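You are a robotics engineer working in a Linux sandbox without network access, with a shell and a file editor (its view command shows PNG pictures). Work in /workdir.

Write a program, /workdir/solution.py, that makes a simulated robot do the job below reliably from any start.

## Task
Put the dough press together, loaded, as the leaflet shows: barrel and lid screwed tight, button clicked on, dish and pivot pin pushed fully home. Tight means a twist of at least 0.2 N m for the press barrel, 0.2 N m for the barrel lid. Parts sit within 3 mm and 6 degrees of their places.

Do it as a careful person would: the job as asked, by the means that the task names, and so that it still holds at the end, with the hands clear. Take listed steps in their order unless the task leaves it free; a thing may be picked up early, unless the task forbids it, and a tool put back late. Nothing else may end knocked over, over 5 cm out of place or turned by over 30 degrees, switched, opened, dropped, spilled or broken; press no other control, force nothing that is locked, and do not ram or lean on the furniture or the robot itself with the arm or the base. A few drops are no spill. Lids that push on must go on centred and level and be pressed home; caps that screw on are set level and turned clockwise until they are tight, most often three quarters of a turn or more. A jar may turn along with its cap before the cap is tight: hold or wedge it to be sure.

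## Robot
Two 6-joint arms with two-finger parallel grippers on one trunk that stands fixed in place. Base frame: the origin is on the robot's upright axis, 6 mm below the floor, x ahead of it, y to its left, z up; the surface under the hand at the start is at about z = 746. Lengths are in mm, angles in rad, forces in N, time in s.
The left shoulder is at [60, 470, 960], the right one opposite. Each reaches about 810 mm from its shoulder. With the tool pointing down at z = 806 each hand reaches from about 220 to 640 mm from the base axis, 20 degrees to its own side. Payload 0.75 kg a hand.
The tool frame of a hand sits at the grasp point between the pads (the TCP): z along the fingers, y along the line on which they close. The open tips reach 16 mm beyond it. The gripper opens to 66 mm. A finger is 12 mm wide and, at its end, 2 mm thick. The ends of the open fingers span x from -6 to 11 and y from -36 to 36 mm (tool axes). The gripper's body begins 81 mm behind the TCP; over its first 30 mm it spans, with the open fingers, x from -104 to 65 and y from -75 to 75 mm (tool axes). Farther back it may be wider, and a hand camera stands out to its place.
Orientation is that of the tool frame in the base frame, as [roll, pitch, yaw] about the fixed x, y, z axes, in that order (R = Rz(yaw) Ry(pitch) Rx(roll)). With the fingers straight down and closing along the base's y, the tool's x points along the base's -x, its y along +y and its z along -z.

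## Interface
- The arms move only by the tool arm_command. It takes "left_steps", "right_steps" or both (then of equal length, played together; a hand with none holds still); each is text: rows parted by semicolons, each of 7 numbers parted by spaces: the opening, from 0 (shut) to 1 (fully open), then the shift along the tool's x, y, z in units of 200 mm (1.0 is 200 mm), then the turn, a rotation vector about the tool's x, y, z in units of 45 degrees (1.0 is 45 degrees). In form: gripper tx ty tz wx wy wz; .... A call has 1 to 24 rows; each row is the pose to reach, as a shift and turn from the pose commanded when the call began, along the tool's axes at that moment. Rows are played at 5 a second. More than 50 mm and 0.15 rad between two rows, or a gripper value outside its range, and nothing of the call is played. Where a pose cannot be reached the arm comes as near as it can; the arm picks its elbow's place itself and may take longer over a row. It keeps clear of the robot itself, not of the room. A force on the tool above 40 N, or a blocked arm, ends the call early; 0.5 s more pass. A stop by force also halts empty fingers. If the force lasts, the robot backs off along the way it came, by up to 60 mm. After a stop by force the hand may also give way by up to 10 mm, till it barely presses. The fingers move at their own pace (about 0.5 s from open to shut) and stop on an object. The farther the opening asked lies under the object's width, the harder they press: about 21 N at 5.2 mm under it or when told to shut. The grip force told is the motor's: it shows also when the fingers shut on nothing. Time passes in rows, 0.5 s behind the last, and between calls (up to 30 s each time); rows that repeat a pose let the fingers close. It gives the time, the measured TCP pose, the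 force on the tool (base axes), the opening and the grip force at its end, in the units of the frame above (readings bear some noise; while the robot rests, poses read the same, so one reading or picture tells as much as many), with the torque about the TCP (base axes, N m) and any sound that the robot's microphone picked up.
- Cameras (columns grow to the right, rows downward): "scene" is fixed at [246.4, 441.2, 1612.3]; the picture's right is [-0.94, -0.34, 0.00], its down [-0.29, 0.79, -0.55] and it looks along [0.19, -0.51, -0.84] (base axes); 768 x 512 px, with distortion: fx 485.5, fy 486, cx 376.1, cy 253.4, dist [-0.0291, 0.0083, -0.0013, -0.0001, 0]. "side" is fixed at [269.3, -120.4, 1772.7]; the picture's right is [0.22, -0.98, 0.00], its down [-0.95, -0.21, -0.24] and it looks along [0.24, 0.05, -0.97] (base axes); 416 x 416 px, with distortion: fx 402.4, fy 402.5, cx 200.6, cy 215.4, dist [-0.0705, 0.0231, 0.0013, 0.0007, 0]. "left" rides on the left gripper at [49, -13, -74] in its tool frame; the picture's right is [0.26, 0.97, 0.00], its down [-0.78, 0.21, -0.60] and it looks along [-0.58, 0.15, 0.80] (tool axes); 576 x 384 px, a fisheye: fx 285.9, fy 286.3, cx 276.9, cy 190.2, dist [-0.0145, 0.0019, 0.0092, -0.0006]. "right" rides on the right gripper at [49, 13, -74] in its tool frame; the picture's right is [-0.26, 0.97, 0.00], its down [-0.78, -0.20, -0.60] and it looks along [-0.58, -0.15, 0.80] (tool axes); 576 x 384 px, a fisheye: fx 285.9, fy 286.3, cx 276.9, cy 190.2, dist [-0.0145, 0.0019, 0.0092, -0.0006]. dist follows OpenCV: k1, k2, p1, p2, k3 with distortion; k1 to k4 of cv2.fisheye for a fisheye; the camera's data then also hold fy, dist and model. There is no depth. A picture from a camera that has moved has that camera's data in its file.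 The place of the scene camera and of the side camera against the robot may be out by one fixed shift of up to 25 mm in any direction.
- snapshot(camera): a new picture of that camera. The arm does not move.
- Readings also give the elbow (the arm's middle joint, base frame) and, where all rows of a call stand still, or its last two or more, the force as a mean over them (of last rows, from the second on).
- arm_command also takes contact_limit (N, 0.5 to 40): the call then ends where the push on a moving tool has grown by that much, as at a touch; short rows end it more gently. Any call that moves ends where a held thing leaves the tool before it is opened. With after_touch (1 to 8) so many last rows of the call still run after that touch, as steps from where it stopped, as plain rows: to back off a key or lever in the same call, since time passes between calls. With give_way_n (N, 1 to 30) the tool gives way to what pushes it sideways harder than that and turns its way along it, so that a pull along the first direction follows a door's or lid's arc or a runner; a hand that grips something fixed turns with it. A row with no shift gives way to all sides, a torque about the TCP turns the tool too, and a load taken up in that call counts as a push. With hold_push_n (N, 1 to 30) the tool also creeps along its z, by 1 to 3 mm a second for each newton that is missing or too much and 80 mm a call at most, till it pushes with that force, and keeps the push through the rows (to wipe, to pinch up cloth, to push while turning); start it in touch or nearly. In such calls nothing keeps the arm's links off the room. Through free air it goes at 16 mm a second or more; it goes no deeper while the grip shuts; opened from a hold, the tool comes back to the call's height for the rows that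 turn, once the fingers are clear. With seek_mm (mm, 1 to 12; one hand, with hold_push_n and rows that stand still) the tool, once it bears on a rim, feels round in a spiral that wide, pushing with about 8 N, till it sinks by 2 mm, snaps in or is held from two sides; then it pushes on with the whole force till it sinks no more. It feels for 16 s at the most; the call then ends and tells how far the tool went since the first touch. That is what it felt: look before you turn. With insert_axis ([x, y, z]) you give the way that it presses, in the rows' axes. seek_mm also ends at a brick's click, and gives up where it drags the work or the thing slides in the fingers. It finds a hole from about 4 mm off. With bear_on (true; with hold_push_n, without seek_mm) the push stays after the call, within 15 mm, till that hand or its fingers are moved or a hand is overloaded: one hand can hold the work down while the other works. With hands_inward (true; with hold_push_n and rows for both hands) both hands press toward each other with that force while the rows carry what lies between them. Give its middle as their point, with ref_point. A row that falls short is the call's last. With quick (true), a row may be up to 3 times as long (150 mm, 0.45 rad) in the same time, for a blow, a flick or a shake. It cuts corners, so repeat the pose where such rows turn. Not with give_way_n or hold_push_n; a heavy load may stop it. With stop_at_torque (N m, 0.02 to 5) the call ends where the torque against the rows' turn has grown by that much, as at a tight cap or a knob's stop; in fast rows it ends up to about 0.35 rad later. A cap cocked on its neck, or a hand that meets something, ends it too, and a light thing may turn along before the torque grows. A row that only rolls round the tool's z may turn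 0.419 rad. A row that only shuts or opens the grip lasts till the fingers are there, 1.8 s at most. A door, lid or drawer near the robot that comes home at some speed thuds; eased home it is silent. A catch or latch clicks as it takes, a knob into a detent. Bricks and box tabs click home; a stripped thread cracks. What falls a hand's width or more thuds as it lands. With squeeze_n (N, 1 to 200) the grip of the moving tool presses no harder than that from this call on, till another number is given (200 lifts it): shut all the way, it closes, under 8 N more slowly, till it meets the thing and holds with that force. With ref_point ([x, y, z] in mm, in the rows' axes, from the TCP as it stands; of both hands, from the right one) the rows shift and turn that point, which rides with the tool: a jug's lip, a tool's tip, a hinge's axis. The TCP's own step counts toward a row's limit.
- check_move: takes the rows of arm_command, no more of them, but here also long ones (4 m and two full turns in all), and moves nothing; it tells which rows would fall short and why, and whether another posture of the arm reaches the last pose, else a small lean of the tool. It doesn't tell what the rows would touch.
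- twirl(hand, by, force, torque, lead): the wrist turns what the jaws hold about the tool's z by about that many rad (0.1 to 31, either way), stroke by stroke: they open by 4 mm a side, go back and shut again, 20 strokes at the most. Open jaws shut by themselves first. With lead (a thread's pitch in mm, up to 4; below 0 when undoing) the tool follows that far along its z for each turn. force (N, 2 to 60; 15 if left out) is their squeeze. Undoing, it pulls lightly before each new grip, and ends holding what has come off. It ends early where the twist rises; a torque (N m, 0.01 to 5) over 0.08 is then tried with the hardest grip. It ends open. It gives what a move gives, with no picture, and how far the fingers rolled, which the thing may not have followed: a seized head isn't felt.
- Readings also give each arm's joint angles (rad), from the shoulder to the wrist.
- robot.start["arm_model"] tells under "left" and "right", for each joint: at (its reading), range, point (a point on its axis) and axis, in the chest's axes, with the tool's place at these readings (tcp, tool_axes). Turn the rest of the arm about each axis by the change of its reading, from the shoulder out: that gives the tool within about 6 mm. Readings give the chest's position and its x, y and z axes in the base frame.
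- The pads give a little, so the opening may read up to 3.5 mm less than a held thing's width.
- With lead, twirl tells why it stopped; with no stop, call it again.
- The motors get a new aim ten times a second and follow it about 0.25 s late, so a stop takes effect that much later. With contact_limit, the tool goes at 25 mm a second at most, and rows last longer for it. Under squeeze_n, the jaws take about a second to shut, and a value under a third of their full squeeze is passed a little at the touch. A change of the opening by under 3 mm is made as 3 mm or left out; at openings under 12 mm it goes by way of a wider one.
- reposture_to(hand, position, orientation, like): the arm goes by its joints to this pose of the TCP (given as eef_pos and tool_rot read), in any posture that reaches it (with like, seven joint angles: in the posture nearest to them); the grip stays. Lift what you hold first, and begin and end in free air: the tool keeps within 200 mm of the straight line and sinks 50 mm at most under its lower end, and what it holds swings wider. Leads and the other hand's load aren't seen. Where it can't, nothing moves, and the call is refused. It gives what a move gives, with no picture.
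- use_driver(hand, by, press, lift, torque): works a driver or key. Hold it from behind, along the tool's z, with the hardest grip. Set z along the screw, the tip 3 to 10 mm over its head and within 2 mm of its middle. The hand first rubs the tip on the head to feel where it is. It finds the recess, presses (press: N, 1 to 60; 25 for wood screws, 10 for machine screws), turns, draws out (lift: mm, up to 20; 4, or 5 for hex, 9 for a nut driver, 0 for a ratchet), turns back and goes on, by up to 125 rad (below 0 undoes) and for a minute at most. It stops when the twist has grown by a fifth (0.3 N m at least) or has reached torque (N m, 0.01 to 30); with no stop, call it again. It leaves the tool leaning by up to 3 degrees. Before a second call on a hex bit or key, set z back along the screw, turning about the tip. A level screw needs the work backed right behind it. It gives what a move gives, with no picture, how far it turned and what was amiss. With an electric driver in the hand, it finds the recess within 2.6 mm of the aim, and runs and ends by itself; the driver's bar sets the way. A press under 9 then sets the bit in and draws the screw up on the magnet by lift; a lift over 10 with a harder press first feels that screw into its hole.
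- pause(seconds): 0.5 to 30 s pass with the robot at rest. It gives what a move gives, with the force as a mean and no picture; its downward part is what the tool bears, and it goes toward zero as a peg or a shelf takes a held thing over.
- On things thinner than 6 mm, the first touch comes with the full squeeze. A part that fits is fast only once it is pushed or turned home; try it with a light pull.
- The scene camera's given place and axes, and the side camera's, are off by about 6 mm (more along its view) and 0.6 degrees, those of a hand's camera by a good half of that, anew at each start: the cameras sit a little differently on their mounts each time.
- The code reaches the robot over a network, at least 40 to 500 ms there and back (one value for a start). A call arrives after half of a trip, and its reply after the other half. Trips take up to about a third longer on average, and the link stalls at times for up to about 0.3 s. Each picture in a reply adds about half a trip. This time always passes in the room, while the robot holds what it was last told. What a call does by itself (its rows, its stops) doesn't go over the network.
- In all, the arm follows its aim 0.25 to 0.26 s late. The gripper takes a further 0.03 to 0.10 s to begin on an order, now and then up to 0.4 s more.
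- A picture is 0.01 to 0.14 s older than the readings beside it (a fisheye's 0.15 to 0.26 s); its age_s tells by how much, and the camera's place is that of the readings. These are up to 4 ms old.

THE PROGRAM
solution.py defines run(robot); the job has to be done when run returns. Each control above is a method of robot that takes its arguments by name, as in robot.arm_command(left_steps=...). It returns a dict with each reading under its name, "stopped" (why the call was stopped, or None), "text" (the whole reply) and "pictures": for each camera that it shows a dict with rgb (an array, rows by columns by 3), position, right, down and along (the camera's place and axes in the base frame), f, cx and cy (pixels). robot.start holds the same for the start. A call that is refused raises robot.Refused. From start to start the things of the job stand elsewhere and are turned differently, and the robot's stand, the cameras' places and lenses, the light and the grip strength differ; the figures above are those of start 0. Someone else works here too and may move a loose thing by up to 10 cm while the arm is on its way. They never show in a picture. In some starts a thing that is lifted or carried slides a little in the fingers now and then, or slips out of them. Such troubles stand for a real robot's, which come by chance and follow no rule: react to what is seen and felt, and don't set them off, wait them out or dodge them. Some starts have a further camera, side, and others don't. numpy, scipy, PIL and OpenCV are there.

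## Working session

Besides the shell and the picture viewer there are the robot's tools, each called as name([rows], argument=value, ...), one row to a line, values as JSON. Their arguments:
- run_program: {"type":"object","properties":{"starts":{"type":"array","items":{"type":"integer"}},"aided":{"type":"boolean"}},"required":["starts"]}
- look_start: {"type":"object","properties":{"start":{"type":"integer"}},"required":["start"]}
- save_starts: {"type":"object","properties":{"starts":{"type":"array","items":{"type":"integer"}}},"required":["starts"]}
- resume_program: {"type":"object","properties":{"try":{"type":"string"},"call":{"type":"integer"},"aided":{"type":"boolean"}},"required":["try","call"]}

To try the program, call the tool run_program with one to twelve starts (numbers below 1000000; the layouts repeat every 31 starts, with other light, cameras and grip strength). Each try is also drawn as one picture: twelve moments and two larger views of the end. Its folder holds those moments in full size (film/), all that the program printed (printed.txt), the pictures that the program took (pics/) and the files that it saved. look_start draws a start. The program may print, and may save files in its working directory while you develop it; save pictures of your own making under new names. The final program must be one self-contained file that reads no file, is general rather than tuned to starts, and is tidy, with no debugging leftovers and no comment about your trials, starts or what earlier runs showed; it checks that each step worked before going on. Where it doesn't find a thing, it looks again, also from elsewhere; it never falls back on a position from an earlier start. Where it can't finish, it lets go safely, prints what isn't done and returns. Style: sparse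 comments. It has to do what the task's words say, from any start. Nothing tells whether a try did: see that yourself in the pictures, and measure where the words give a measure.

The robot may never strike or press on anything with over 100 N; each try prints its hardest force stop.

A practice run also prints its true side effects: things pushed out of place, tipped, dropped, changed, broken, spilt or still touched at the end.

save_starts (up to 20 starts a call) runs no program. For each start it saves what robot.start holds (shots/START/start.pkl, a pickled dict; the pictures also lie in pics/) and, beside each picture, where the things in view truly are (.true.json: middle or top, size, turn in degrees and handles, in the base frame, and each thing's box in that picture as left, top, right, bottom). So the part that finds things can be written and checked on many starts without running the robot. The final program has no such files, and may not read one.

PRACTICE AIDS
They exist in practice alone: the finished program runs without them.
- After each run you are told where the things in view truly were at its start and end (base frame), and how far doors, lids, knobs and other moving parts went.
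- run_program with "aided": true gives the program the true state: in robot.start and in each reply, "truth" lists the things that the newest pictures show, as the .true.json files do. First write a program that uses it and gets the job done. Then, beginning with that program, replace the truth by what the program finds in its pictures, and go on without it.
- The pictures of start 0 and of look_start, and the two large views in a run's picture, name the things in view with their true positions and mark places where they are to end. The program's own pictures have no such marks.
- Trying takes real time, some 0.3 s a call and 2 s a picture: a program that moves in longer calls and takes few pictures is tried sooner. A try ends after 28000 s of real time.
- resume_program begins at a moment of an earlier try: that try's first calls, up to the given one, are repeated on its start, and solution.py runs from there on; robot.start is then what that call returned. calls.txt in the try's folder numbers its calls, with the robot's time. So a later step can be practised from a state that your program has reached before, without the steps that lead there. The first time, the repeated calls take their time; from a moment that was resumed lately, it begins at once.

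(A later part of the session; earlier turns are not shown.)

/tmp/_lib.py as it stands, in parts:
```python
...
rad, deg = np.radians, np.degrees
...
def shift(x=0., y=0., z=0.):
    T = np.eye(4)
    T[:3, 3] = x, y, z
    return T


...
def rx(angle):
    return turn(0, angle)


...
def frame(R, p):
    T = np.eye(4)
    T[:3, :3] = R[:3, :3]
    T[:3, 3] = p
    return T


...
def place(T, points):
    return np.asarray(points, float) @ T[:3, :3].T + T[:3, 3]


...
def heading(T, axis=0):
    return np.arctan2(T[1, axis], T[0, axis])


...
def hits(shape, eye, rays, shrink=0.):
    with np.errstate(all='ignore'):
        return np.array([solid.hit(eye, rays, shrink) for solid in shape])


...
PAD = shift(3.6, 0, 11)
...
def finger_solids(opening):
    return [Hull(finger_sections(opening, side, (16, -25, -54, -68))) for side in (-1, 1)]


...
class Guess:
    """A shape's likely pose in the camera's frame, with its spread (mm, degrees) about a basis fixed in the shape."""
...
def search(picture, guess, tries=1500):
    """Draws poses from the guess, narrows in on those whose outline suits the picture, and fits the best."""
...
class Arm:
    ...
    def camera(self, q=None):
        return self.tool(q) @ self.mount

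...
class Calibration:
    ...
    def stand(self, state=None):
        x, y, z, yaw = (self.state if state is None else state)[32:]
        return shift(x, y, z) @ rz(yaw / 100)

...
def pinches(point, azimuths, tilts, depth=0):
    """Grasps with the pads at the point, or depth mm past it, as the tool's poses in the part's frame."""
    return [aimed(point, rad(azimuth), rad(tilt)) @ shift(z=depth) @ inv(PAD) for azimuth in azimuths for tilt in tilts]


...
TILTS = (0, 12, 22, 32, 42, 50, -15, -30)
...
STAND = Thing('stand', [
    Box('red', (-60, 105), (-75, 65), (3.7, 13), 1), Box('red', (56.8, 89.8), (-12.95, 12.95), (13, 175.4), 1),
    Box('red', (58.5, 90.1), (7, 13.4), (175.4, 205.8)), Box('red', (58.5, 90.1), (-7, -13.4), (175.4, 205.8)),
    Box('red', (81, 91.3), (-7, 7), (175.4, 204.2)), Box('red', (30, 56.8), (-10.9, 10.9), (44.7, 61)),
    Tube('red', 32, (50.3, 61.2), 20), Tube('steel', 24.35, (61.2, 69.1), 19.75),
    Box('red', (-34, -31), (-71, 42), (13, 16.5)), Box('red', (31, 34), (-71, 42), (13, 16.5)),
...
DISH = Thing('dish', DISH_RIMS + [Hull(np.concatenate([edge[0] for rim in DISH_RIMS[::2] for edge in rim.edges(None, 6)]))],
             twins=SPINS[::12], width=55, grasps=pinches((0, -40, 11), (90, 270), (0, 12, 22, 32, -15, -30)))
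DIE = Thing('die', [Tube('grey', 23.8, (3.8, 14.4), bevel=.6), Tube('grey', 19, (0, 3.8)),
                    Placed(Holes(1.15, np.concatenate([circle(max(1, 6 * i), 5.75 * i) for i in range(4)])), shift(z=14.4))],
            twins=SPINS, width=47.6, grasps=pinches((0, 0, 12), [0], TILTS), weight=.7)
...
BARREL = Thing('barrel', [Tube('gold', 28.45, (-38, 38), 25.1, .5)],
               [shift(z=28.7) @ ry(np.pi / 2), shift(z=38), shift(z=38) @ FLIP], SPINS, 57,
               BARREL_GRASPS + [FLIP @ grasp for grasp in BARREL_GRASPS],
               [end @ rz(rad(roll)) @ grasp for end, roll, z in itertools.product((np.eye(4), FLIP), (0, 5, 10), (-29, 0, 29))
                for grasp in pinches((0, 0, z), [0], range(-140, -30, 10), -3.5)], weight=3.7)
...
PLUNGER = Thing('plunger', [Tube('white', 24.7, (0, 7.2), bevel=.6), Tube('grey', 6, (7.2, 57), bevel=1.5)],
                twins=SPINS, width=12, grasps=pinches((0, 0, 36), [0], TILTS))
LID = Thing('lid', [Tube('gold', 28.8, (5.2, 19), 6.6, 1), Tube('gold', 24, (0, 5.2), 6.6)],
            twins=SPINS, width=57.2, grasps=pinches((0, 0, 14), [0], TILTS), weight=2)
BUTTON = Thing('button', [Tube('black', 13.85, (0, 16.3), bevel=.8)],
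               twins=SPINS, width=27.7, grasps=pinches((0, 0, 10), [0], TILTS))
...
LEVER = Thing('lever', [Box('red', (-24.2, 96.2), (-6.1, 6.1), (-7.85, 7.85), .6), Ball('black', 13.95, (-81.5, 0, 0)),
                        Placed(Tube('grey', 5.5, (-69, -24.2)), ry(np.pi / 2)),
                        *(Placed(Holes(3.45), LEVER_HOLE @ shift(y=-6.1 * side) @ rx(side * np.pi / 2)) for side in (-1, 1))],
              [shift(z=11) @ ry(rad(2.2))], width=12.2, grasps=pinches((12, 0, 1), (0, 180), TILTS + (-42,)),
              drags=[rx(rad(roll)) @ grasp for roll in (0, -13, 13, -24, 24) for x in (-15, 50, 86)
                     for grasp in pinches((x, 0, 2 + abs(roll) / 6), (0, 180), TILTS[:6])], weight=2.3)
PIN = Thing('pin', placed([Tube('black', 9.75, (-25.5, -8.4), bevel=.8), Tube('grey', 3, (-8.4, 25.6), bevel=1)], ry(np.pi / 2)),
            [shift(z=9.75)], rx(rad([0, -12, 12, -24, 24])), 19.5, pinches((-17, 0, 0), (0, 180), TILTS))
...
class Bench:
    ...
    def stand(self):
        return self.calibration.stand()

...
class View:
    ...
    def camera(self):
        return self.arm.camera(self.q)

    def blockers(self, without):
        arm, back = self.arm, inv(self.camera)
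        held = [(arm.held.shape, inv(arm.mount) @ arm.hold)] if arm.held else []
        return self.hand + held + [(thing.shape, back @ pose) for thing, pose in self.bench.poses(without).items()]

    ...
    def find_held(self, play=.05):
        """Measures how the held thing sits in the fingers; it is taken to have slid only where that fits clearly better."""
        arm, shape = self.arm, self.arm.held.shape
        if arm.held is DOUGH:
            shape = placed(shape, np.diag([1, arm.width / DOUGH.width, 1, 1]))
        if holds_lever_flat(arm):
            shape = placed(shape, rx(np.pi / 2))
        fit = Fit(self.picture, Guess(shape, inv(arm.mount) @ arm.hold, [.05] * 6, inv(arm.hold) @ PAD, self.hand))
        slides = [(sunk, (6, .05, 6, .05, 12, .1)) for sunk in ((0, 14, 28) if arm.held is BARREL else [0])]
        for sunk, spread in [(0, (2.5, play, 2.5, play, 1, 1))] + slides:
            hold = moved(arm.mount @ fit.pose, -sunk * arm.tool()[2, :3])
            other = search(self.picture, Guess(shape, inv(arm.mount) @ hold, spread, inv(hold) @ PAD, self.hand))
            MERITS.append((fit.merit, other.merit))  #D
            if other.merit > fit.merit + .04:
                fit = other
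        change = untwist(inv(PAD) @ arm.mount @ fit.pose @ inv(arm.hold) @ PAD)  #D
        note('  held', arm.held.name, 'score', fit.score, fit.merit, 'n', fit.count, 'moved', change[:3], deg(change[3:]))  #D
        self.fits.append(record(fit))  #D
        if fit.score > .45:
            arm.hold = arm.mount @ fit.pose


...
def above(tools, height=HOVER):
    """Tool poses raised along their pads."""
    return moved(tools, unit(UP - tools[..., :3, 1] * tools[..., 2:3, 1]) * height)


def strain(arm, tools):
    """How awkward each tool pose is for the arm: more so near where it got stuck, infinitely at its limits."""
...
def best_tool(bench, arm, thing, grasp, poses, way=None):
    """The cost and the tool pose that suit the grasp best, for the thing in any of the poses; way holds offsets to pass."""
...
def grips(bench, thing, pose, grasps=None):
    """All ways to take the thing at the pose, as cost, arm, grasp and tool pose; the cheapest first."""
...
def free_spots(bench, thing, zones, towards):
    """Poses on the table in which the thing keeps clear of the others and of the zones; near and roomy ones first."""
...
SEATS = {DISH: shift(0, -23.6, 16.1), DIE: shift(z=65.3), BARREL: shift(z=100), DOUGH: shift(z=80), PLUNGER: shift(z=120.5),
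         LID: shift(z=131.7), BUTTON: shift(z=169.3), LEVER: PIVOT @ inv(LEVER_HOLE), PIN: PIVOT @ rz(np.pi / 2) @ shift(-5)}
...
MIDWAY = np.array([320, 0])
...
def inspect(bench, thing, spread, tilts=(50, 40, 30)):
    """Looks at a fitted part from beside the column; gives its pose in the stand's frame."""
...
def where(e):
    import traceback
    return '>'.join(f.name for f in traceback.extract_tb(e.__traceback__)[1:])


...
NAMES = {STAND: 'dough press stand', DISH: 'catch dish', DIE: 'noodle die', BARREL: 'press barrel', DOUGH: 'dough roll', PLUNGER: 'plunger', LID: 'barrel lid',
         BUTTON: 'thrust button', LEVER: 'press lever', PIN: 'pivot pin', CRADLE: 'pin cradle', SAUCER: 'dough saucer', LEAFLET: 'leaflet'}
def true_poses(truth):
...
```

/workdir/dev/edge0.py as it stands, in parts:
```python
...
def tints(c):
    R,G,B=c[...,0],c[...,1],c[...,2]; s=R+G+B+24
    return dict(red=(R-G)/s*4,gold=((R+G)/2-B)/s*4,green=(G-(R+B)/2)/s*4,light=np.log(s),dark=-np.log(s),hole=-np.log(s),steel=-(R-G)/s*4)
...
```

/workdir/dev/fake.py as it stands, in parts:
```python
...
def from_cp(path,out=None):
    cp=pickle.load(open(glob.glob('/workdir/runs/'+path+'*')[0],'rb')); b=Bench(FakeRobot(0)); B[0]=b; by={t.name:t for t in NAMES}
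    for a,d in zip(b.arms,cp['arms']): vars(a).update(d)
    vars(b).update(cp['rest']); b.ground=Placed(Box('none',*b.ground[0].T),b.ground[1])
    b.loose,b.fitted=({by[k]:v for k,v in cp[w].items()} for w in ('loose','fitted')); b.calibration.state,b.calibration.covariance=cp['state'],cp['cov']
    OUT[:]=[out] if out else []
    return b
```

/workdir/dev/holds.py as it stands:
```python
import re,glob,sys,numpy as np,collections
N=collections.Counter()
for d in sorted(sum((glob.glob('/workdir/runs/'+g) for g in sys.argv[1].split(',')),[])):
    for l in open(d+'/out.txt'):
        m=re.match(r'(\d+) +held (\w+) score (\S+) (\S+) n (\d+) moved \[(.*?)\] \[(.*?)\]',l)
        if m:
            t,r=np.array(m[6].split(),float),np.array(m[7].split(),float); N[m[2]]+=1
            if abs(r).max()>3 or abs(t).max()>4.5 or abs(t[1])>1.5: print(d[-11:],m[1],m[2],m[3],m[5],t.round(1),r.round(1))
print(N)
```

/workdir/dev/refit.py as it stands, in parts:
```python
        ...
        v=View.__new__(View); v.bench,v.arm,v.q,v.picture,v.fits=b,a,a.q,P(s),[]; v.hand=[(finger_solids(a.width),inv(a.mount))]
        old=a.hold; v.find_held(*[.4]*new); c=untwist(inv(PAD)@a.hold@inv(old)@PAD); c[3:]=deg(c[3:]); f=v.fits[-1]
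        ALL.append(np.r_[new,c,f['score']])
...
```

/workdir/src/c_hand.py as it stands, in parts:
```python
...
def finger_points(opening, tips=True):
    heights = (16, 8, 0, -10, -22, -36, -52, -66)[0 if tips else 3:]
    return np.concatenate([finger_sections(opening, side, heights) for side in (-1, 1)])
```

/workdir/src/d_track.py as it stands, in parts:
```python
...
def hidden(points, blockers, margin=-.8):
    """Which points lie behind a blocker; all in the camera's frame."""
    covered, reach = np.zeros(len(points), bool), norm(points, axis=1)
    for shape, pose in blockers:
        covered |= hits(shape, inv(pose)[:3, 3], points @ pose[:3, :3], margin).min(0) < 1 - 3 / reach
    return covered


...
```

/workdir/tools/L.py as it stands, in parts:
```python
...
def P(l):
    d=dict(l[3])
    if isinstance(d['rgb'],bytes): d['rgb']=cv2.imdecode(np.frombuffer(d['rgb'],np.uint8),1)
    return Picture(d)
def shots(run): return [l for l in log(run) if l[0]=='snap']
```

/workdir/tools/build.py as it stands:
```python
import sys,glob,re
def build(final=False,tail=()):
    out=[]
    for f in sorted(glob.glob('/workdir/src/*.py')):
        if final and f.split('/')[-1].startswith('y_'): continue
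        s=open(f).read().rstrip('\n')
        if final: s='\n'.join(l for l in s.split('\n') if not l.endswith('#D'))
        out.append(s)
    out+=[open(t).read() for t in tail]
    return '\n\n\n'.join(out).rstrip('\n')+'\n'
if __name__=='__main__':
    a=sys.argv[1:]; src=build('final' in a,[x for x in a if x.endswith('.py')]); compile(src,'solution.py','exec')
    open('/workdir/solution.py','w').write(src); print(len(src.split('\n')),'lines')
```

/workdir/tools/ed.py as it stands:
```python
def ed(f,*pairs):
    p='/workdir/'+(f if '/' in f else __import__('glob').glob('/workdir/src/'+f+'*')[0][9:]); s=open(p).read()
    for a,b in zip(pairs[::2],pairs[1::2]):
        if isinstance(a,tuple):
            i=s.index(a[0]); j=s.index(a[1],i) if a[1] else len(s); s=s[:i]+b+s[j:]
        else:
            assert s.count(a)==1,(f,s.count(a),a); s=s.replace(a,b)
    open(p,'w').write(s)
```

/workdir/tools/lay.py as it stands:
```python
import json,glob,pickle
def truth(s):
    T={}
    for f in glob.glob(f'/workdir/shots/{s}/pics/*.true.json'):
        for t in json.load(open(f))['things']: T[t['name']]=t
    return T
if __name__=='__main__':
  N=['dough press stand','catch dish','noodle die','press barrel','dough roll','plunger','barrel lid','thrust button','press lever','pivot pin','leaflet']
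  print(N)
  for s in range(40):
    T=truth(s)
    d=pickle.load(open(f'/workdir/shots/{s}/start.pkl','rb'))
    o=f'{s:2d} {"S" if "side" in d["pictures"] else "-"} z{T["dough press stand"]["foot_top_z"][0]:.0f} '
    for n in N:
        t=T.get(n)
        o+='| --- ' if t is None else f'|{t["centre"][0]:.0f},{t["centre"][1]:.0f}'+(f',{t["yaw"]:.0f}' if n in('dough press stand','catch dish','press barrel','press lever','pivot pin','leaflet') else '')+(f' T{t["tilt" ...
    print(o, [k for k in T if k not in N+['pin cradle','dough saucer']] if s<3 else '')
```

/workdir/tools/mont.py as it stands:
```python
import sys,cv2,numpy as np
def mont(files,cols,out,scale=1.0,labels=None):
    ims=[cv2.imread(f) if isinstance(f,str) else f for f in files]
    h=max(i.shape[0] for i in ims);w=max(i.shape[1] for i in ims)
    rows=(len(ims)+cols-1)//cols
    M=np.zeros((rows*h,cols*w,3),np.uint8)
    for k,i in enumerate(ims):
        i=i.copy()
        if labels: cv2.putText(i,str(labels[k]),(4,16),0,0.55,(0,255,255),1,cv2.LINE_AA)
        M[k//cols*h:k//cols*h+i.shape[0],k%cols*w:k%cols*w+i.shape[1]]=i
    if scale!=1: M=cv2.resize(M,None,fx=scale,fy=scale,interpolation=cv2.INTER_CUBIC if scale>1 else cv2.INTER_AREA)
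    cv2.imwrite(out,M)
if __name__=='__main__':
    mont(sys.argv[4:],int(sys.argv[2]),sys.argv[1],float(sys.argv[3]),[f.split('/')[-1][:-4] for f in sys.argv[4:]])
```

```bash
cd /workdir && cat > dev/roll.py <<'EOF'
import sys; sys.path.insert(0,'/workdir/dev')
from fake import *
b=from_cp('056_start68/cp_628')
rods = pinches((-46, 0, 0), (0, 180), TILTS[:4], float(sys.argv[1]))
print('tips',[(round(((LEVER.rests[0]@rx(rad(34))@r)[2,:3]@finger_points(LEVER.opening).T).min()+(LEVER.rests[0]@rx(rad(34))@r)[2,3],1)) for r in rods], b.table)
for pose in free_spots(b,LEVER,[],MIDWAY)[:24]:
    c=min(((cost + best_tool(b, arm, LEVER, grasp, [pose @ roll @ roll])[0]) for roll in rx(rad([-34, 34])) for cost, arm, grasp, tool in grips(b, LEVER, pose, [roll.T @ rod for rod in rods])),default=np.inf)
    print(pose[:3,3].round(),round(deg(heading(pose))),round(c,1))
EOF
python3 dev/roll.py -2; cat src/c_hand.py; sed -n 1,113p src/h_bench.py
```

```text
tips [np.float64(0.3), np.float64(-0.2), np.float64(-0.7), np.float64(-1.1), np.float64(0.3), np.float64(-0.5), np.float64(-1.0), np.float64(-1.3)] 740.2261881553579
[280. -15. 751.] 120 inf
[280. -15. 751.] -60 inf
[310. -45. 751.] -30 inf
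[295. -45. 751.] 120 inf
[310. -45. 751.] 150 inf
[280. -45. 751.] -60 inf
[265.  30. 751.] -90 inf
[265.   0. 751.] -90 inf
[250.   0. 751.] 90 inf
[265. -30. 751.] -90 inf
[310. -60. 751.] -60 inf
[325. -75. 751.] 150 inf
[325. -75. 751.] -30 inf
[310. -75. 751.] 120 inf
[250. -30. 751.] 90 inf
[250.  30. 751.] 90 inf
[295. -75. 751.] 150 inf
[265. -60. 751.] 120 inf
[265.  60. 751.] -90 inf
[280. -75. 751.] -60 inf
[325. -90. 751.] -60 inf
[250. -60. 751.] 90 inf
[250.  60. 751.] 90 inf
[340. -90. 751.] 120 inf
# ---------------------------------------------------------------- the hand

# Cross-sections of a finger in the tool frame: z, x from, x to, y from, y to (y beyond its pad).
FINGER = np.array([(16, -1.1, 8.3, 0, 2.5), (-25, -15.7, 17, 3.8, 19.7), (-54, -27, 27, 7, 28), (-81, -27, 27, 7, 30)])
FINGER_EDGES = [((-1.8, .06, 14), (-23.9, 6.1, -48), (-1, 0, 0)), ((.8, -.13, 16), (6.4, -.13, 16), (0, 0, 1)),
                ((7.51, 4.67, -28), (10.04, 6.13, -41.5), (-1, 0, 0)), ((11.6, 6.47, -44.3), (17.9, 7.4, -51.1), (-1, 0, 0)),
                ((4, 7.52, -55.44), (16, 7.52, -55.44), (0, 0, 1)), ((9.17, 3.74, 13), (16.92, 19.66, -25), (1, 1, 0))]
PALM = [((-25, 30), (-75, 75), (-105, -81)), ((-110, -25), (-25, 25), (-145, -81)),
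        ((30, 65), (-28, 28), (-100, -70)), ((-33, 33), (-30, 30), (-220, -105))]
OPEN = 66.
PAD = shift(3.6, 0, 11)


def finger_sections(opening, side, heights):
    x0, x1, y0, y1 = (np.interp(-np.array(heights), -FINGER[:, 0], FINGER[:, i]) for i in range(1, 5))
    return np.concatenate([np.c_[x, side * (y + opening / 2), heights] for x in (x0, (x0 + x1) / 2, x1) for y in (y0, y1)])


def finger_edges(opening):
    return [Wire('dark', *((np.array(ends) + [0, opening / 2, 0]) * [1, side, 1]), np.array(away) * [1, side, 1])
            for *ends, away in FINGER_EDGES for side in (-1, 1)]


@functools.lru_cache(64)
def finger_solids(opening):
    return [Hull(finger_sections(opening, side, (16, -25, -54, -68))) for side in (-1, 1)]


def box_points(ends, pitch=20):
    grid = np.array(list(itertools.product(*(np.linspace(a, b, 2 + int((b - a) / pitch)) for a, b in ends))))
    return grid[((grid == grid.min(0)) | (grid == grid.max(0))).any(1)]


PALM_POINTS = np.concatenate([box_points(ends) for ends in PALM])


@functools.lru_cache(64)
def finger_points(opening, tips=True):
    heights = (16, 8, 0, -10, -22, -36, -52, -66)[0 if tips else 3:]
    return np.concatenate([finger_sections(opening, side, heights) for side in (-1, 1)])
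# ---------------------------------------------------------------- the workplace and moving about in it

TABLE = 746.
PLATFORM = Box('none', (-300, 179), (-700, 700), (0, 838))


def easing(q, towards):
    """Two short steps that start or end a swing gently."""
    step = (towards - q) * min(.4, .1 / (abs(towards - q) * [2, 2, 2, 1, 1, .5] + 1e-6).max())
    return [q + step / 3, q + step]


class Bench:
    """Where things are: loose ones in the base frame, fitted ones in the stand's.

    The whim shifts viewpoints and parking spots, so that a new attempt differs from the last.
    """

    def __init__(self, robot):
        self.robot, self.loose, self.fitted, self.ground, self.wrong_ends = robot, {}, {}, None, []
        self.arms = self.left, self.right = [Arm(robot, side) for side in ('left', 'right')]
        self.left.partner, self.right.partner = self.right, self.left
        self.calibration = Calibration(self.arms, shift(2000, 0, TABLE))
        self.whims, self.whim = itertools.cycle([(0, 0), (-30, -30), (20, 50), (-50, 70), (40, -60)]), (0, 0)

    @property
    def stand(self):
        return self.calibration.stand()

    @property
    def table(self):
        return self.calibration.state[34]

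    @property
    def press(self):
        """The stand's shape with the large parts that are fitted to it."""
        return STAND.shape + [solid for thing in (BARREL, LID) if thing in self.fitted for solid in placed(thing.shape, self.fitted[thing])]

    def poses(self, without=()):
        stand = self.stand
        poses = {STAND: stand, **self.loose, **{thing: stand @ pose for thing, pose in self.fitted.items()}}
        return {thing: pose for thing, pose in poses.items() if thing not in without}

    def supposing(self, stand, without=()):
        """A copy for planning, with the stand elsewhere."""
        other = copy.copy(self)
        other.calibration, other.loose = Calibration(self.arms, stand), self.poses([STAND, *self.fitted, *without])
        return other

    def clearance(self, arm, q, opening, poses, touched=(), floor=None, tips=True):
        """The least gap between the arm and the things; the fingers may come close to the touched ones."""
        if q is None:
            return -np.inf
        tool, chain = arm.tool(q), arm.links(q)
        fingers, palm = place(tool, finger_points(opening, tips)), place(tool, PALM_POINTS)
        as_read = place(chain[-1], np.r_[finger_points(opening), PALM_POINTS])
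        forearm = np.linspace(chain[2][:3, 3], chain[3][:3, 3], 10)
        gaps = [palm[:, 2].min() - self.table - 12, PLATFORM.gap(as_read).min() - 1, norm((as_read - arm.shoulder)[:, :2], axis=1).min() - 55]
        if floor is not None:
            if arm.held:
                fingers = np.r_[fingers, place(tool @ arm.hold, arm.held.points)]
                gaps.append(PLATFORM.gap(fingers).min())
            gaps.append(fingers[:, 2].min() - self.table - floor)
        for thing, pose in poses.items():
            gaps.append(thing.gap(pose, palm if thing in touched else np.r_[palm, fingers], 30))
            if thing.radius > 90:
                gaps.append(thing.gap(pose, forearm, 70) - 35)
        return min(gaps)

    def route(self, arm, goal, margin):
        """Joint vectors to pass on the way to the goal, as low as keeps clear of everything; None if there is no way."""
        poses = {**self.poses(), HAND: arm.partner.tool()}

        def room(q):
            return self.clearance(arm, q, max(arm.width, arm.opening), poses, floor=15)

        def raised(q, up, back, side):
            return np.clip(q + [side, -up - back, 1.7 * back, 0, up - .7 * back, 0], np.r_[LOWEST[:4], .25, -3], HIGHEST)

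        need = min(margin, room(arm.q) - 1.5, room(goal) - 1.5)
        lifts = [(0, 0, 0), (.1, 0, 0), (.2, 0, 0), (.35, 0, 0), (.1, .3, 0), (.3, .3, 0), (.5, .2, 0)]
        lifts += [(up, back, side) for up, back in ((.03, 0), (.12, .1), (.25, .2), (.45, .05)) for side in (-.15, .15)]
        starts, ends = ([raised(q, *lift) for lift in lifts] for q in (arm.q, goal))

        def free(a, b):
            samples = np.linspace(a, b, 2 + int(abs(b - a) @ [40, 40, 25, 14, 14, 8]))
            return all(room(q) > need for start in range(4) for q in samples[start::4])

        leave, arrive = functools.cache(lambda i: free(arm.q, starts[i])), functools.cache(lambda i: free(ends[i], goal))
        for i, j in sorted(itertools.product(range(len(lifts)), repeat=2), key=lambda pair: np.abs([lifts[k] for k in pair]).sum()):
            if leave(i) and arrive(j) and free(starts[i], ends[j]):
                return [starts[i]] * (i > 0) + [ends[j]] * (j > 0) + [goal]
        return None

    def travel(self, arm, pose, alone=True):
        goal = arm.reach(pose)
        if alone:
            self.park(arm.partner)
        arm.recover()
        way = self.route(arm, goal, 14) or self.route(arm, goal, 6)
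        if not way:
            arm.stops.append(pose)
            raise Blocked(f'no free way for the {arm.side} arm')
        off, on = easing(arm.q, way[0]), easing(goal, ([arm.q] + way)[-2])
        arm.free, arm.haven = True, None
        arm.follow(off + [q for q in way[:-1] for _ in range(2)] + on[::-1] + [goal], learn=.2)
        arm.haven = pose
        note('travel', arm.side, pose[:3, 3], 'q', goal, 'vias', len(way) - 1, 'miss', arm.tool()[:3, 3] - pose[:3, 3], 'w', arm.width, sound(arm.reply))  #D

    def park(self, arm):
        """Swings the arm out to its own side."""
        if arm.q[0] * arm.sign > .25:
            self.travel(arm, aimed((380, -440 * arm.sign, self.table + 230), 0, rad(10)), alone=False)
```

```bash
cd /workdir && python3 - <<'EOF'
import sys; sys.path.insert(0,'tools')
from ed import ed
ed('j_','+ tools[:, 2, 3] < bench.table] = np.inf','+ tools[:, 2, 3] < bench.table - 1] = np.inf')
EOF
python3 tools/build.py dev/t_run.py; cat tools/L.py | head -30; python3 dev/roll.py -2; cat dev/plan_all.py
```

```text
2356 lines
import os; os.environ['OMP_NUM_THREADS']=os.environ['OPENBLAS_NUM_THREADS']='1'
import sys,pickle,glob,json,time; sys.path[:0]=['/workdir/tools']
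import build as _b
_s=_b.build(); open('/tmp/_lib.py','w').write(_s); exec(compile(_s,'/tmp/_lib.py','exec'),globals())
from mont import mont
from lay import truth
np.set_printoptions(precision=2,suppress=True,linewidth=170)
def snaps(run): return [l for l in pickle.load(open(glob.glob(f'/workdir/runs/{run}*')[0]+'/log.pkl','rb')) if l[0]=='snap']
def rpose(r,h): return frame(Rotation.from_euler('xyz',r[h+'_tool_rot']).as_matrix(),r[h+'_eef_pos'])
def draw(pic,fits,sc=3,box=None,size=None,flip=True):
    fits=fits if isinstance(fits,list) else [fits]
    U=np.concatenate([(f.outline if hasattr(f,'outline') else f).pixels for f in fits]+[np.zeros((0,2))])
    if box is None: box=(*np.maximum(U.min(0)-10,0),*np.minimum(U.max(0)+10,pic.size)) if len(U) else (0,0,*pic.size)
    if size: sc=size/max(box[2]-box[0],box[3]-box[1])
    im=cv2.resize((255*(pic.data['rgb'][:,:,::-1]/255.)**.7).astype(np.uint8),None,fx=sc,fy=sc,interpolation=cv2.INTER_CUBIC)
    for f in fits:
        o=f.outline if hasattr(f,'outline') else f
        for j,(u,kd) in enumerate(zip(o.pixels,o.kind)):
            good=hasattr(f,'miss') and len(f.miss)==len(o.pixels) and abs(f.miss[j])<1.2 and f.trust[j]>.08
            cv2.circle(im,tuple(int(v) for v in (u+.5)*sc*16-8),16,((0,255,0) if kd!='crease' else (255,255,0)) if good else (255,0,255),-1,cv2.LINE_AA,4)
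    b=(np.array(box)*sc).astype(int); im=im[b[1]:b[3],b[0]:b[2]]
    return (im[::-1,::-1] if flip else im).copy()
def bundle(make,par,views,free,rounds=6,R=3,sig=.8,spread=(10,10,10,5,5,5),step=3.1,quiet=False):
    """views: dict(p=Picture,T=pose in cam,T0=prior,b=blockers,kw=extra args of make,g=group id sharing a pose correction)"""
    Pr=np.diag(1/(np.array(spread,float)*[1,1,1,1.75,1.75,1.75])**2); m=len(free)
    for v in views: v.setdefault('T0',v['T'])
    for it in range(rounds):
        H=np.eye(m)*.5; g=np.zeros(m); G={}; tot=[]
        for i,v in enumerate(views):
            kw=v.get('kw',{}); p,T=v['p'],v['T']; sh=make(par,**kw); S=Outline(p,sh,T,v.get('b',()),step)
tips [np.float64(0.3), np.float64(-0.2), np.float64(-0.7), np.float64(-1.1), np.float64(0.3), np.float64(-0.5), np.float64(-1.0), np.float64(-1.3)] 740.2261881553579
[280. -15. 751.] 120 inf
[280. -15. 751.] -60 inf
[310. -45. 751.] -30 inf
[295. -45. 751.] 120 inf
[310. -45. 751.] 150 inf
[280. -45. 751.] -60 inf
[265.  30. 751.] -90 inf
[265.   0. 751.] -90 inf
[250.   0. 751.] 90 inf
[265. -30. 751.] -90 inf
[310. -60. 751.] -60 inf
[325. -75. 751.] 150 inf
[325. -75. 751.] -30 inf
[310. -75. 751.] 120 inf
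[250. -30. 751.] 90 inf
[250.  30. 751.] 90 inf
[295. -75. 751.] 150 inf
[265. -60. 751.] 120 inf
[265.  60. 751.] -90 inf
[280. -75. 751.] -60 inf
[325. -90. 751.] -60 inf
[250. -60. 751.] 90 inf
[250.  60. 751.] 90 inf
[340. -90. 751.] 120 inf
import sys; sys.path.insert(0,'/workdir/dev')
from fake import *
import io,traceback
from multiprocessing import Pool
def brief(text):
    out=[]
    for l in text.split('\n'):
        w=l.split()
        if 'ASIDE' in l: out.append('~'+w[2][:3])
        if 'DRAW' in l: out.append('<'+w[2][:3])
        if 'FETCH' in l: out.append('%s(%s%.0f %.1f)'%(w[2][:3],w[3][0],float(w[5]),float(w[9])))
        if 'PLAN' in l: out.append('T' if "('tow'" in w[4:5][0:1]+[''] or (w[4:] and 'tow' in w[4]) else 'S' if w[4:] else '.')
    return ' '.join(out)
def one(n):
    o=io.StringIO(); b=fake(n,o); t=time.time(); t1=t
    try:
        for a in b.arms: a.restart(a.solve(aimed((340,-440*a.sign,1060),0,0)))
        for s in list(STEPS.values())[:1 if os.environ.get('S') else None]:
            s(b)
            if s is place_stand:
                t1=time.time()
                if n>92:
                    g=np.random.default_rng(n); b.calibration.state[32:]+=g.normal(size=4)*[7,7,0,5]
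        r='ok'
    except Trouble as e: r=str(e)+' @'+where(e)
    if os.environ.get('V'): print('\n'.join(l for l in o.getvalue().split('\n') if any(k in l for k in ('PLAN','ASIDE','DRAW','FETCH','hand'))))
    print(n,r,'%.0f+%.0fs sim %.0f'%(t1-t,time.time()-t1,CLOCK[0]),np.r_[b.stand[:2,3],deg(heading(b.stand))].round().astype(int),brief(o.getvalue()),flush=True)
    return None if r=='ok' else top(b,f'{n} {r}')
A=[int(a) for a in sys.argv[1:]] or range(31)
if len(A)==1: I=[one(A[0])]
else:
    with Pool(2) as p: I=p.map(one,A,1)
I=[i for i in I if i is not None]
if I: mont(I[:9],3,'/workdir/v/m.png')
```

```bash
cd /workdir && cat > /tmp/a.py <<'EOF'
import sys; sys.path.insert(0,'/workdir/dev')
from fake import *
b=from_cp('056_start68/cp_628')
rods = pinches((-46, 0, 0), (0, 180), TILTS[:4], -2)
pose=free_spots(b,LEVER,[],MIDWAY)[2]
for roll in rx(rad([-34,34])):
  for arm in b.arms:
    for rod in rods[::2]:
        g=roll.T@rod; out=[]
        for p in (pose,pose@roll@roll):
            t=p@g; out+=[strain(arm,np.array([t,above(t)])).round(1), round((t[2,:3]@finger_points(30.2).T).min()+t[2,3]-b.table,1), round(best_tool(b,arm,LEVER,g,[p])[0],1)]
        print(arm.side,*out)
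EOF
python3 /tmp/a.py
```

```text
left [inf inf] 0.3 inf [2.9 2.9] 0.3 inf
left [3.  3.2] -0.7 inf [3.9 3.5] -0.7 inf
left [inf inf] 0.3 inf [inf inf] 0.3 inf
left [inf inf] -1.0 inf [inf inf] -1.0 inf
right [inf inf] 0.3 inf [inf inf] 0.3 inf
right [inf inf] -0.7 inf [inf inf] -0.7 inf
right [inf inf] 0.3 inf [inf inf] 0.3 inf
right [inf inf] -1.0 inf [inf inf] -1.0 inf
left [2.9 2.9] 0.3 inf [inf inf] 0.3 inf
left [3.9 3.5] -0.7 inf [3.  3.2] -0.7 inf
left [inf inf] 0.3 inf [inf inf] 0.3 inf
left [inf inf] -1.0 inf [inf inf] -1.0 inf
right [inf inf] 0.3 inf [inf inf] 0.3 inf
right [inf inf] -0.7 inf [inf inf] -0.7 inf
right [inf inf] 0.3 inf [inf inf] 0.3 inf
right [inf inf] -1.0 inf [inf inf] -1.0 inf
```

```bash
cd /workdir && cat > dev/roll.py <<'EOF'
import sys; sys.path.insert(0,'/workdir/dev')
from fake import *
b=from_cp('056_start68/cp_628'); print(b.stand[:3,3],deg(heading(b.stand)))
rods = pinches((-46, 0, 0), (0, 180), TILTS[:4], -2)
S=free_spots(b,LEVER,[],MIDWAY); t=time.time(); n=0
for i,pose in enumerate(S):
    c=min(((cost + best_tool(b, arm, LEVER, grasp, [pose @ roll @ roll])[0]) for roll in rx(rad([-34, 34])) for cost, arm, grasp, tool in grips(b, LEVER, pose, [roll.T @ rod for rod in rods])),default=np.inf)
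    if c<99:
        n+=1
        if n<14: print(i,pose[:3,3].round(),round(deg(heading(pose))),round(c,1))
print(n,len(S),time.time()-t)
EOF
python3 dev/roll.py
```

```text
[404.35  54.75 740.23] -40.42020505671079
33 [ 310. -105.  751.] 0 6.6
37 [ 295. -105.  751.] 150 8.7
44 [ 310. -105.  751.] 120 8.1
51 [ 295. -120.  751.] -150 6.1
55 [ 355. -120.  751.] 120 8.6
62 [ 340. -120.  751.] 0 6.3
66 [ 325. -135.  751.] 150 8.6
67 [ 325. -135.  751.] 180 7.0
70 [ 310. -135.  751.] 0 6.6
81 [ 295. -135.  751.] 150 8.1
90 [ 340. -150.  751.] 0 6.3
92 [ 295. -150.  751.] -150 5.9
96 [ 355. -150.  751.] 150 9.0
259 854 23.408568620681763
```

```bash
cd /workdir && grep -n "hidden(" src/*.py; grep -n "def hits" -A14 src/b_solids.py; grep -n "class Hull" -A12 src/b_solids.py; grep -n "class Placed" -A14 src/b_solids.py; sed -n 60,81p src/y_debug.py; grep -n "def shots" -A4 tools/L.py; grep -n "^def P\b\|^def P(" -A3 tools/L.py; grep -h "SEEN lid" -A2 runs/056_start62/out.txt
```

```text
src/d_track.py:83:def hidden(points, blockers, margin=-.8):
src/d_track.py:117:        keep &= picture.inside(pixels) & ~hidden(place(pose, points), blockers)
src/ia_survey.py:33:            shown[shown] = ~hidden(rays[shown], blockers, -2)
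213:def hits(shape, eye, rays, shrink=0.):
214-    with np.errstate(all='ignore'):
215-        return np.array([solid.hit(eye, rays, shrink) for solid in shape])
134:class Hull:
135-    """A convex solid that only hides or obstructs."""
136-    tint = 'none'
137-
138-    def __init__(self, corners):
139-        self.planes = np.unique(ConvexHull(corners).equations.round(4), axis=0)
140-
141-    def edges(self, eye, step):
142-        return []
143-
144-    def hit(self, eye, rays, shrink):
145-        slope = rays @ self.planes[:, :3].T
146-        t = -(self.planes[:, :3] @ eye + self.planes[:, 3] + shrink) / slope
188:class Placed:
189-    def __init__(self, solid, at):
190-        self.solid, self.tint, self.at, self.back = solid, solid.tint, at, inv(at)
191-
192-    def edges(self, eye, step):
193-        R = self.at[:3, :3].T
194-        return [(place(self.at, points), along @ R, away @ R)
195-                for points, along, away in self.solid.edges(place(self.back, eye), step)]
196-
197-    def hit(self, eye, rays, shrink):
198-        return self.solid.hit(place(self.back, eye), rays @ self.back[:3, :3].T, shrink)
199-
200-    def gap(self, points):
201-        return self.solid.gap(place(self.back, points))
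202-

def true_poses(truth):
    z = truth['dough press stand']['foot_top_z'][0]
    out = {}
    for thing, name in NAMES.items():
        t = truth.get('pivot pin' if thing is CRADLE else name)
        if t:
            ground = shift(*t['centre'][:2], z) @ rz(rad(t['yaw']))
            extra = {STAND: shift(-22.5, 5), PIN: rz(np.pi / 2), CRADLE: rz(np.pi / 2), DOUGH: shift(z=5), LEAFLET: rz(np.pi / 2) @ shift(-96)}.get(thing, np.eye(4))
            out[thing] = ground @ extra @ (IN_CRADLE if thing is PIN else thing.rests[0])
    return out


def tell(*things):
    if 'dough press stand' in TRUTH:
        S = true_poses(TRUTH)[STAND]
        for thing in [t for t in things if NAMES[t] in TRUTH]:
            t = TRUTH[NAMES[thing]]
            if thing is STAND:
                note('TRUE stand', S[:3, 3], t['yaw'], 'tilt', t['tilt'])
            else:
                note('TRUE', thing.name, place(inv(S), t['centre']).round(1), 'yaw', round(deg(wrap(rad(t['yaw']) - heading(S)))), 'tilt', t['tilt'], np.array(t['foot_top_z']) - S[2, 3])
56:def shots(run): return [l for l in log(run) if l[0]=='snap']
52:def P(l):
53-    d=dict(l[3])
54-    if isinstance(d['rgb'],bytes): d['rgb']=cv2.imdecode(np.frombuffer(d['rgb'],np.uint8),1)
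55-    return Picture(d)
496 SEEN lid [-0.02 -0.1   4.97] [ 0.68 -0.41 -0.  ] 0.72
496 TRUE lid [  0.8   0.3 147. ] yaw -178 tilt 0 [138. 157.]
496 TRUE stand [436.42  76.59 746.  ] -66.00 tilt 0
--
568 SEEN lid [ 0.11 -0.23  0.02] [ 0.6  -0.59 -0.  ] 0.76
568 TRUE lid [  0.8   0.3 142. ] yaw -176 tilt 0 [133. 152.]
568 TRUE stand [435.42  77.59 746.  ] -66.00 tilt 0
```

```bash
cd /workdir && python3 - <<'EOF'
import sys; sys.path.insert(0,'tools')
from ed import ed
ed('d_',('def hidden(','    return covered\n'),'''def hidden(points, blockers, margin=-.8, tints=''):
    """Which points lie behind a blocker, or before one of their own tint; all in the camera's frame."""
    met = np.concatenate([np.full((1, len(points)), 99.)]
                         + [hits(shape, inv(pose)[:3, 3], points @ pose[:3, :3], margin) for shape, pose in blockers])
    nearest = np.array(['none'] + [solid.tint for shape, _ in blockers for solid in shape])[met.argmin(0)]
    return (met.min(0) < 1 - 3 / norm(points, axis=1)) | (nearest == tints)
''',
"~hidden(place(pose, points), blockers)","~hidden(place(pose, points), blockers, tints=np.where(beyond == 'none', tints[owner], ''))")
EOF
cat tools/ed.py; grep -n "def hidden" -A10 src/d_track.py
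```

```text
def ed(f,*pairs):
    p='/workdir/'+(f if '/' in f else __import__('glob').glob('/workdir/src/'+f+'*')[0][9:]); s=open(p).read()
    for a,b in zip(pairs[::2],pairs[1::2]):
        if isinstance(a,tuple):
            i=s.index(a[0]); j=s.index(a[1],i) if a[1] else len(s); s=s[:i]+b+s[j:]
        else:
            assert s.count(a)==1,(f,s.count(a),a); s=s.replace(a,b)
    open(p,'w').write(s)
83:def hidden(points, blockers, margin=-.8, tints=''):
84-    """Which points lie behind a blocker, or before one of their own tint; all in the camera's frame."""
85-    met = np.concatenate([np.full((1, len(points)), 99.)]
86-                         + [hits(shape, inv(pose)[:3, 3], points @ pose[:3, :3], margin) for shape, pose in blockers])
87-    nearest = np.array(['none'] + [solid.tint for shape, _ in blockers for solid in shape])[met.argmin(0)]
88-    return (met.min(0) < 1 - 3 / norm(points, axis=1)) | (nearest == tints)
89-    return covered
90-
91-
92-class Outline:
93-    """The visible edge points of a shape at a pose in the camera's frame."""
```

```bash
cd /workdir && python3 - <<'EOF'
import sys; sys.path.insert(0,'tools')
from ed import ed
ed('d_','    return covered\n','')
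ed('i_s',"if arm.held else []","if arm.held not in (None, *without) else []",
"arm, shape = self.arm, self.arm.held.shape","arm, shape, blockers = self.arm, self.arm.held.shape, self.blockers([self.arm.held])",
"inv(arm.hold) @ PAD, self.hand))","inv(arm.hold) @ PAD, blockers))","inv(hold) @ PAD, self.hand))","inv(hold) @ PAD, blockers))")
EOF
cat > dev/reseen.py <<'EOF'
"""reseen.py GLOBS things : replays inspect() fits with and without the same-tint rule"""
import sys,re; sys.path.insert(0,'/workdir/tools')
import L
from L import *
by={t.name:t for t in NAMES}; order=list(SEATS); _h=L.hidden
SP={DISH:(2,6,1,.5,.5,2),DIE:(1.5,1.5,2,1.5,1.5,20),BARREL:(1,1,5,1,1,.1),LID:(1,1,5,1,1,.1),PLUNGER:(1,1,8,2,2,.1),BUTTON:(1.5,1.5,3,2,2,.1),LEVER:(3,.7,2,.3,2,1),PIN:(.7,4,.7,1,.1,1)}
NEW={PIN:eval(os.environ.get('PIN','(1,6,.8,2,.1,4)'))}
R={}
for d in sorted(sum((glob.glob('/workdir/runs/'+g) for g in sys.argv[1].split(',')),[])):
    run=d.split('/')[-1]; S={l[2]:l for l in shots(run)}
    for m in re.finditer(r'(\d+) SEEN (\w+) .*\n\d+ TRUE \w+ \[(.*?)\]',open(d+'/out.txt').read()):
        t=by[m[2]]; s=S[int(m[1])]
        if t.name not in sys.argv[2] or len(s[8])<2: continue
        st=s[8][0]['pose']; seat=SEATS[t]; true=np.array(m[3].split(),float)
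        bl=[(finger_solids(s[5]),inv(s[6])),(STAND.shape,st)]+[(o.shape,st@SEATS[o]) for o in order[:order.index(t)]]; row=[]
        for h,sp in ((lambda p,b,margin=-.8,tints='':_h(p,b,margin),SP[t]),(_h,NEW.get(t,SP[t]))):
            L.hidden=h; f=search(P(s),Guess(t.shape,st@seat,sp,frame(seat.T,t.middle),bl)); row+=[*(place(inv(st)@f.pose,t.middle)-true),f.score]
        R.setdefault(t.name,[]).append(row); row=np.array(row)
        if norm(row[:3]-row[4:7])>1.2 or row[7]<.5: print(run,m[1],t.name,row)
for k,v in R.items(): print(k,len(v),np.mean(v,0),np.std(v,0))
EOF
(python3 dev/reseen.py '054*,055*,056*' lid,barrel,dish > /tmp/1.txt & python3 dev/reseen.py '054*,055*,056*' plunger,button,lever,pin; wait; cat /tmp/1.txt)
```

```text
056_start84 607 pin [ 1.57  1.8   0.27  0.13  0.22 -0.22  0.16  0.9 ]
plunger 36 [-0.03  0.11  0.76  0.82 -0.03  0.11  0.76  0.82] [0.54 0.53 0.78 0.05 0.54 0.53 0.78 0.05]
button 36 [-0.25 -0.45 -0.55  0.94 -0.25 -0.45 -0.55  0.94] [0.65 0.64 0.57 0.03 0.65 0.64 0.57 0.03]
lever 35 [ 0.52 -0.51 -0.14  0.87  0.52 -0.5  -0.14  0.88] [1.06 2.01 0.84 0.05 1.06 2.   0.84 0.05]
pin 40 [0.07 0.4  0.12 0.87 0.33 0.31 0.16 0.91] [0.44 0.54 0.39 0.15 0.43 0.5  0.4  0.07]
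054_start49 398 lid [ 0.04 -0.07 -5.21  0.53  0.24  0.02 -1.97  0.73]
055_start57 482 lid [-0.01 -0.23 -5.95  0.7   0.09 -0.01 -1.84  0.77]
055_start70 456 lid [-0.29  0.35 -5.56  0.59 -0.21  0.32 -1.39  0.78]
056_start74 545 lid [ 0.81  0.61 -5.8   0.75  0.82  0.53 -1.54  0.84]
056_start80 445 lid [-0.33  0.44 -4.91  0.57 -0.42  0.55 -1.92  0.73]
dish 37 [-0.37 -2.42  2.37  0.89 -0.37 -2.42  2.37  0.89] [0.62 0.44 0.57 0.04 0.62 0.44 0.57 0.04]
barrel 81 [-0.08 -1.13 -0.37  0.92 -0.08 -1.13 -0.37  0.92] [0.49 0.44 0.48 0.04 0.49 0.44 0.48 0.04]
lid 73 [ 0.22 -0.15 -1.31  0.78  0.22 -0.19 -1.05  0.83] [0.46 0.57 1.19 0.07 0.46 0.55 0.39 0.06]
```

```bash
cd /workdir && python3 - <<'EOF'
import sys; sys.path.insert(0,'tools')
from ed import ed
ed('dev/refit.py',"        old=a.hold;","""        st=a.camera()@(s[8][1]['pose']@shift(1,1,0) if len(s[8])>1 else inv(s[7])@true_poses(s[9])[STAND]); order=list(SEATS)
        b.poses=lambda without=(): {STAND:st,**{o:st@SEATS[o] for o in order[:order.index(thing)]*(len(s[8])>1 or thing in (LEVER,PIN))}}
        old=a.hold;""")
EOF
(for t in lid barrel; do python3 dev/refit.py '055*,056*' $t; done > /tmp/1.txt & python3 dev/refit.py '052*,054*,055*,056*' lever; cp v/m.png v/lev.png; wait; cat /tmp/1.txt); python3 dev/holds.py '055*,056*'
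```

```text
052_start33 617 again tilt -32 x -1 0.85 [ 2.3 -0.   2.8 -0.  -0.1  0.1] w 11.5 [0.12 0.6  0.6  0.6 ]
052_start53 581 again tilt -12 x -1 0.88 [-0.6 -0.1  3.6 -0.   0.1 -0.1] w 11.5 [0.31 0.58 0.58 0.56]
056_start83 841 again tilt -12 x -1 0.87 [ 0.1 -0.   4.1 -0.  -0.4 -0.1] w 11.3 [0.2  0.62 0.62 0.55]
056_start93 681 first tilt -32 x -1 0.96 [ 1.4  0.1 -5.4 -0.2 -0.6  0.4] w 11.6 [0.11 0.7  0.7  0.7 ]
first 115 [ 0.11 -0.06 -1.    0.14 -0.04  0.09  0.9 ] [1.37 0.17 1.51 0.33 0.52 0.25 0.08]
again 94 [ 0.03 -0.    0.14  0.    0.01 -0.    0.85] [0.29 0.02 0.67 0.01 0.14 0.04 0.08]
055_start61 342 first tilt 30 x -1 0.82 [-5.   0.   1.8 -0.1 -0.  -0.2] w 57.2 [0.09 0.6  0.6  0.59]
055_start62 382 first tilt -42 x -1 0.55 [ 0.9  0.2  1.2 -0.1 -0.   0.5] w 56.0 [0.1  0.37 0.37 0.31]
055_start62 386 again tilt -42 x -1 0.55 [ 1.3 -0.  -0.6  0.  -1.5 -0.5] w 55.7 [0.23 0.35 0.35 0.29]
055_start65 591 again tilt -42 x -1 0.50 [ 0. -0. -0.  0. -0. -0.] w 56.9 [0.33 0.37 0.33 0.3 ]
055_start65 593 again tilt -42 x -1 0.52 [ 0. -0. -0.  0. -0. -0.] w 56.9 [0.34 0.36 0.34 0.35]
056_start62 475 first tilt -42 x -1 0.44 [-0. -0.  0. -0. -0. -0.] w 56.0 [0.22 0.28 0.28 0.31]
056_start72 540 first tilt -42 x -1 0.53 [ 0.3  0.1  1.2  0.1  1.2 -0.4] w 56.3 [0.25 0.35 0.35 0.36]
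056_start80 427 again tilt -42 x -1 0.61 [ 4.2 -0.   2.9 -0.  -1.1 -0. ] w 55.4 [0.07 0.38 0.38 0.33]
first 37 [-0.47 -0.06 -0.02  0.02  0.18  0.07  0.77] [1.53 0.19 1.3  0.1  0.4  0.23 0.12]
again 48 [ 0.1  -0.    0.08  0.   -0.02 -0.02  0.74] [0.68 0.01 0.5  0.   0.29 0.13 0.12]
055_start58 184 again tilt -135 x -1 0.96 [ 2.4  0.1  2.4  0.  -0.7  0.3] w 56.3 [0.67 0.5  0.67 0.14]
055_start61 190 again tilt -135 x -1 0.91 [-2.8 -0.1 -1.7 -0.   0.4 -0.4] w 55.2 [0.67 0.64 0.67 0.17]
056_start62 286 again tilt -135 x -1 0.95 [-2.8 -0.1  2.3 -0.   2.8 -0.6] w 56.0 [0.65 0.64 0.65 0.18]
056_start80 185 again tilt -125 x -1 0.89 [-2.6  0.1  2.5  0.   3.8 -0.1] w 56.2 [0.58 0.58 0.58 0.12]
056_start83 364 again tilt 45 x -1 0.95 [-0.5  0.   2.   0.   1.  -0.1] w 56.2 [0.71 0.7  0.71 0.17]
first 56 [ 0.15 -0.   -0.04  0.01  0.09  0.08  0.88] [0.81 0.17 0.78 0.06 0.44 0.34 0.06]
again 70 [-0.11  0.    0.09 -0.    0.13 -0.02  0.93] [0.64 0.03 0.59 0.01 0.59 0.15 0.05]
055_start57 263 die 0.93 331 [-1.2 -0.   3.3] [-0.   0.2  3.2]
055_start61 135 dish 0.74 242 [0.  0.  0.3] [-0.   4.1 -0.2]
055_start61 342 lid 0.83 123 [-5.   0.   1.8] [-0.  -0.2 -0.1]
055_start62 161 dish 0.64 211 [-0.2  0.   0.6] [0.  3.6 0.2]
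055_start62 327 dough 0.90 152 [-5.2 -0.1 -3.9] [ 0.2 -0.8  1. ]
056_start72 700 lever 0.66 179 [0.5 0.  1. ] [-0.   3.9 -0.8]
056_start74 173 dish 0.59 178 [ 0.2 -0.   0.3] [0.  3.5 0.2]
056_start75 375 dough 0.86 133 [-4.5 -0.1 -2.1] [-0.  -0.8 -0.9]
056_start80 185 barrel 0.90 316 [-2.6  0.1  2.5] [ 0.   3.8 -0.1]
056_start93 681 lever 0.97 189 [ 1.4  0.1 -5.4] [-0.2 -0.6  0.4]
Counter({'barrel': 126, 'lever': 117, 'lid': 85, 'die': 84, 'plunger': 83, 'button': 81, 'dish': 78, 'dough': 72, 'pin': 63})
```

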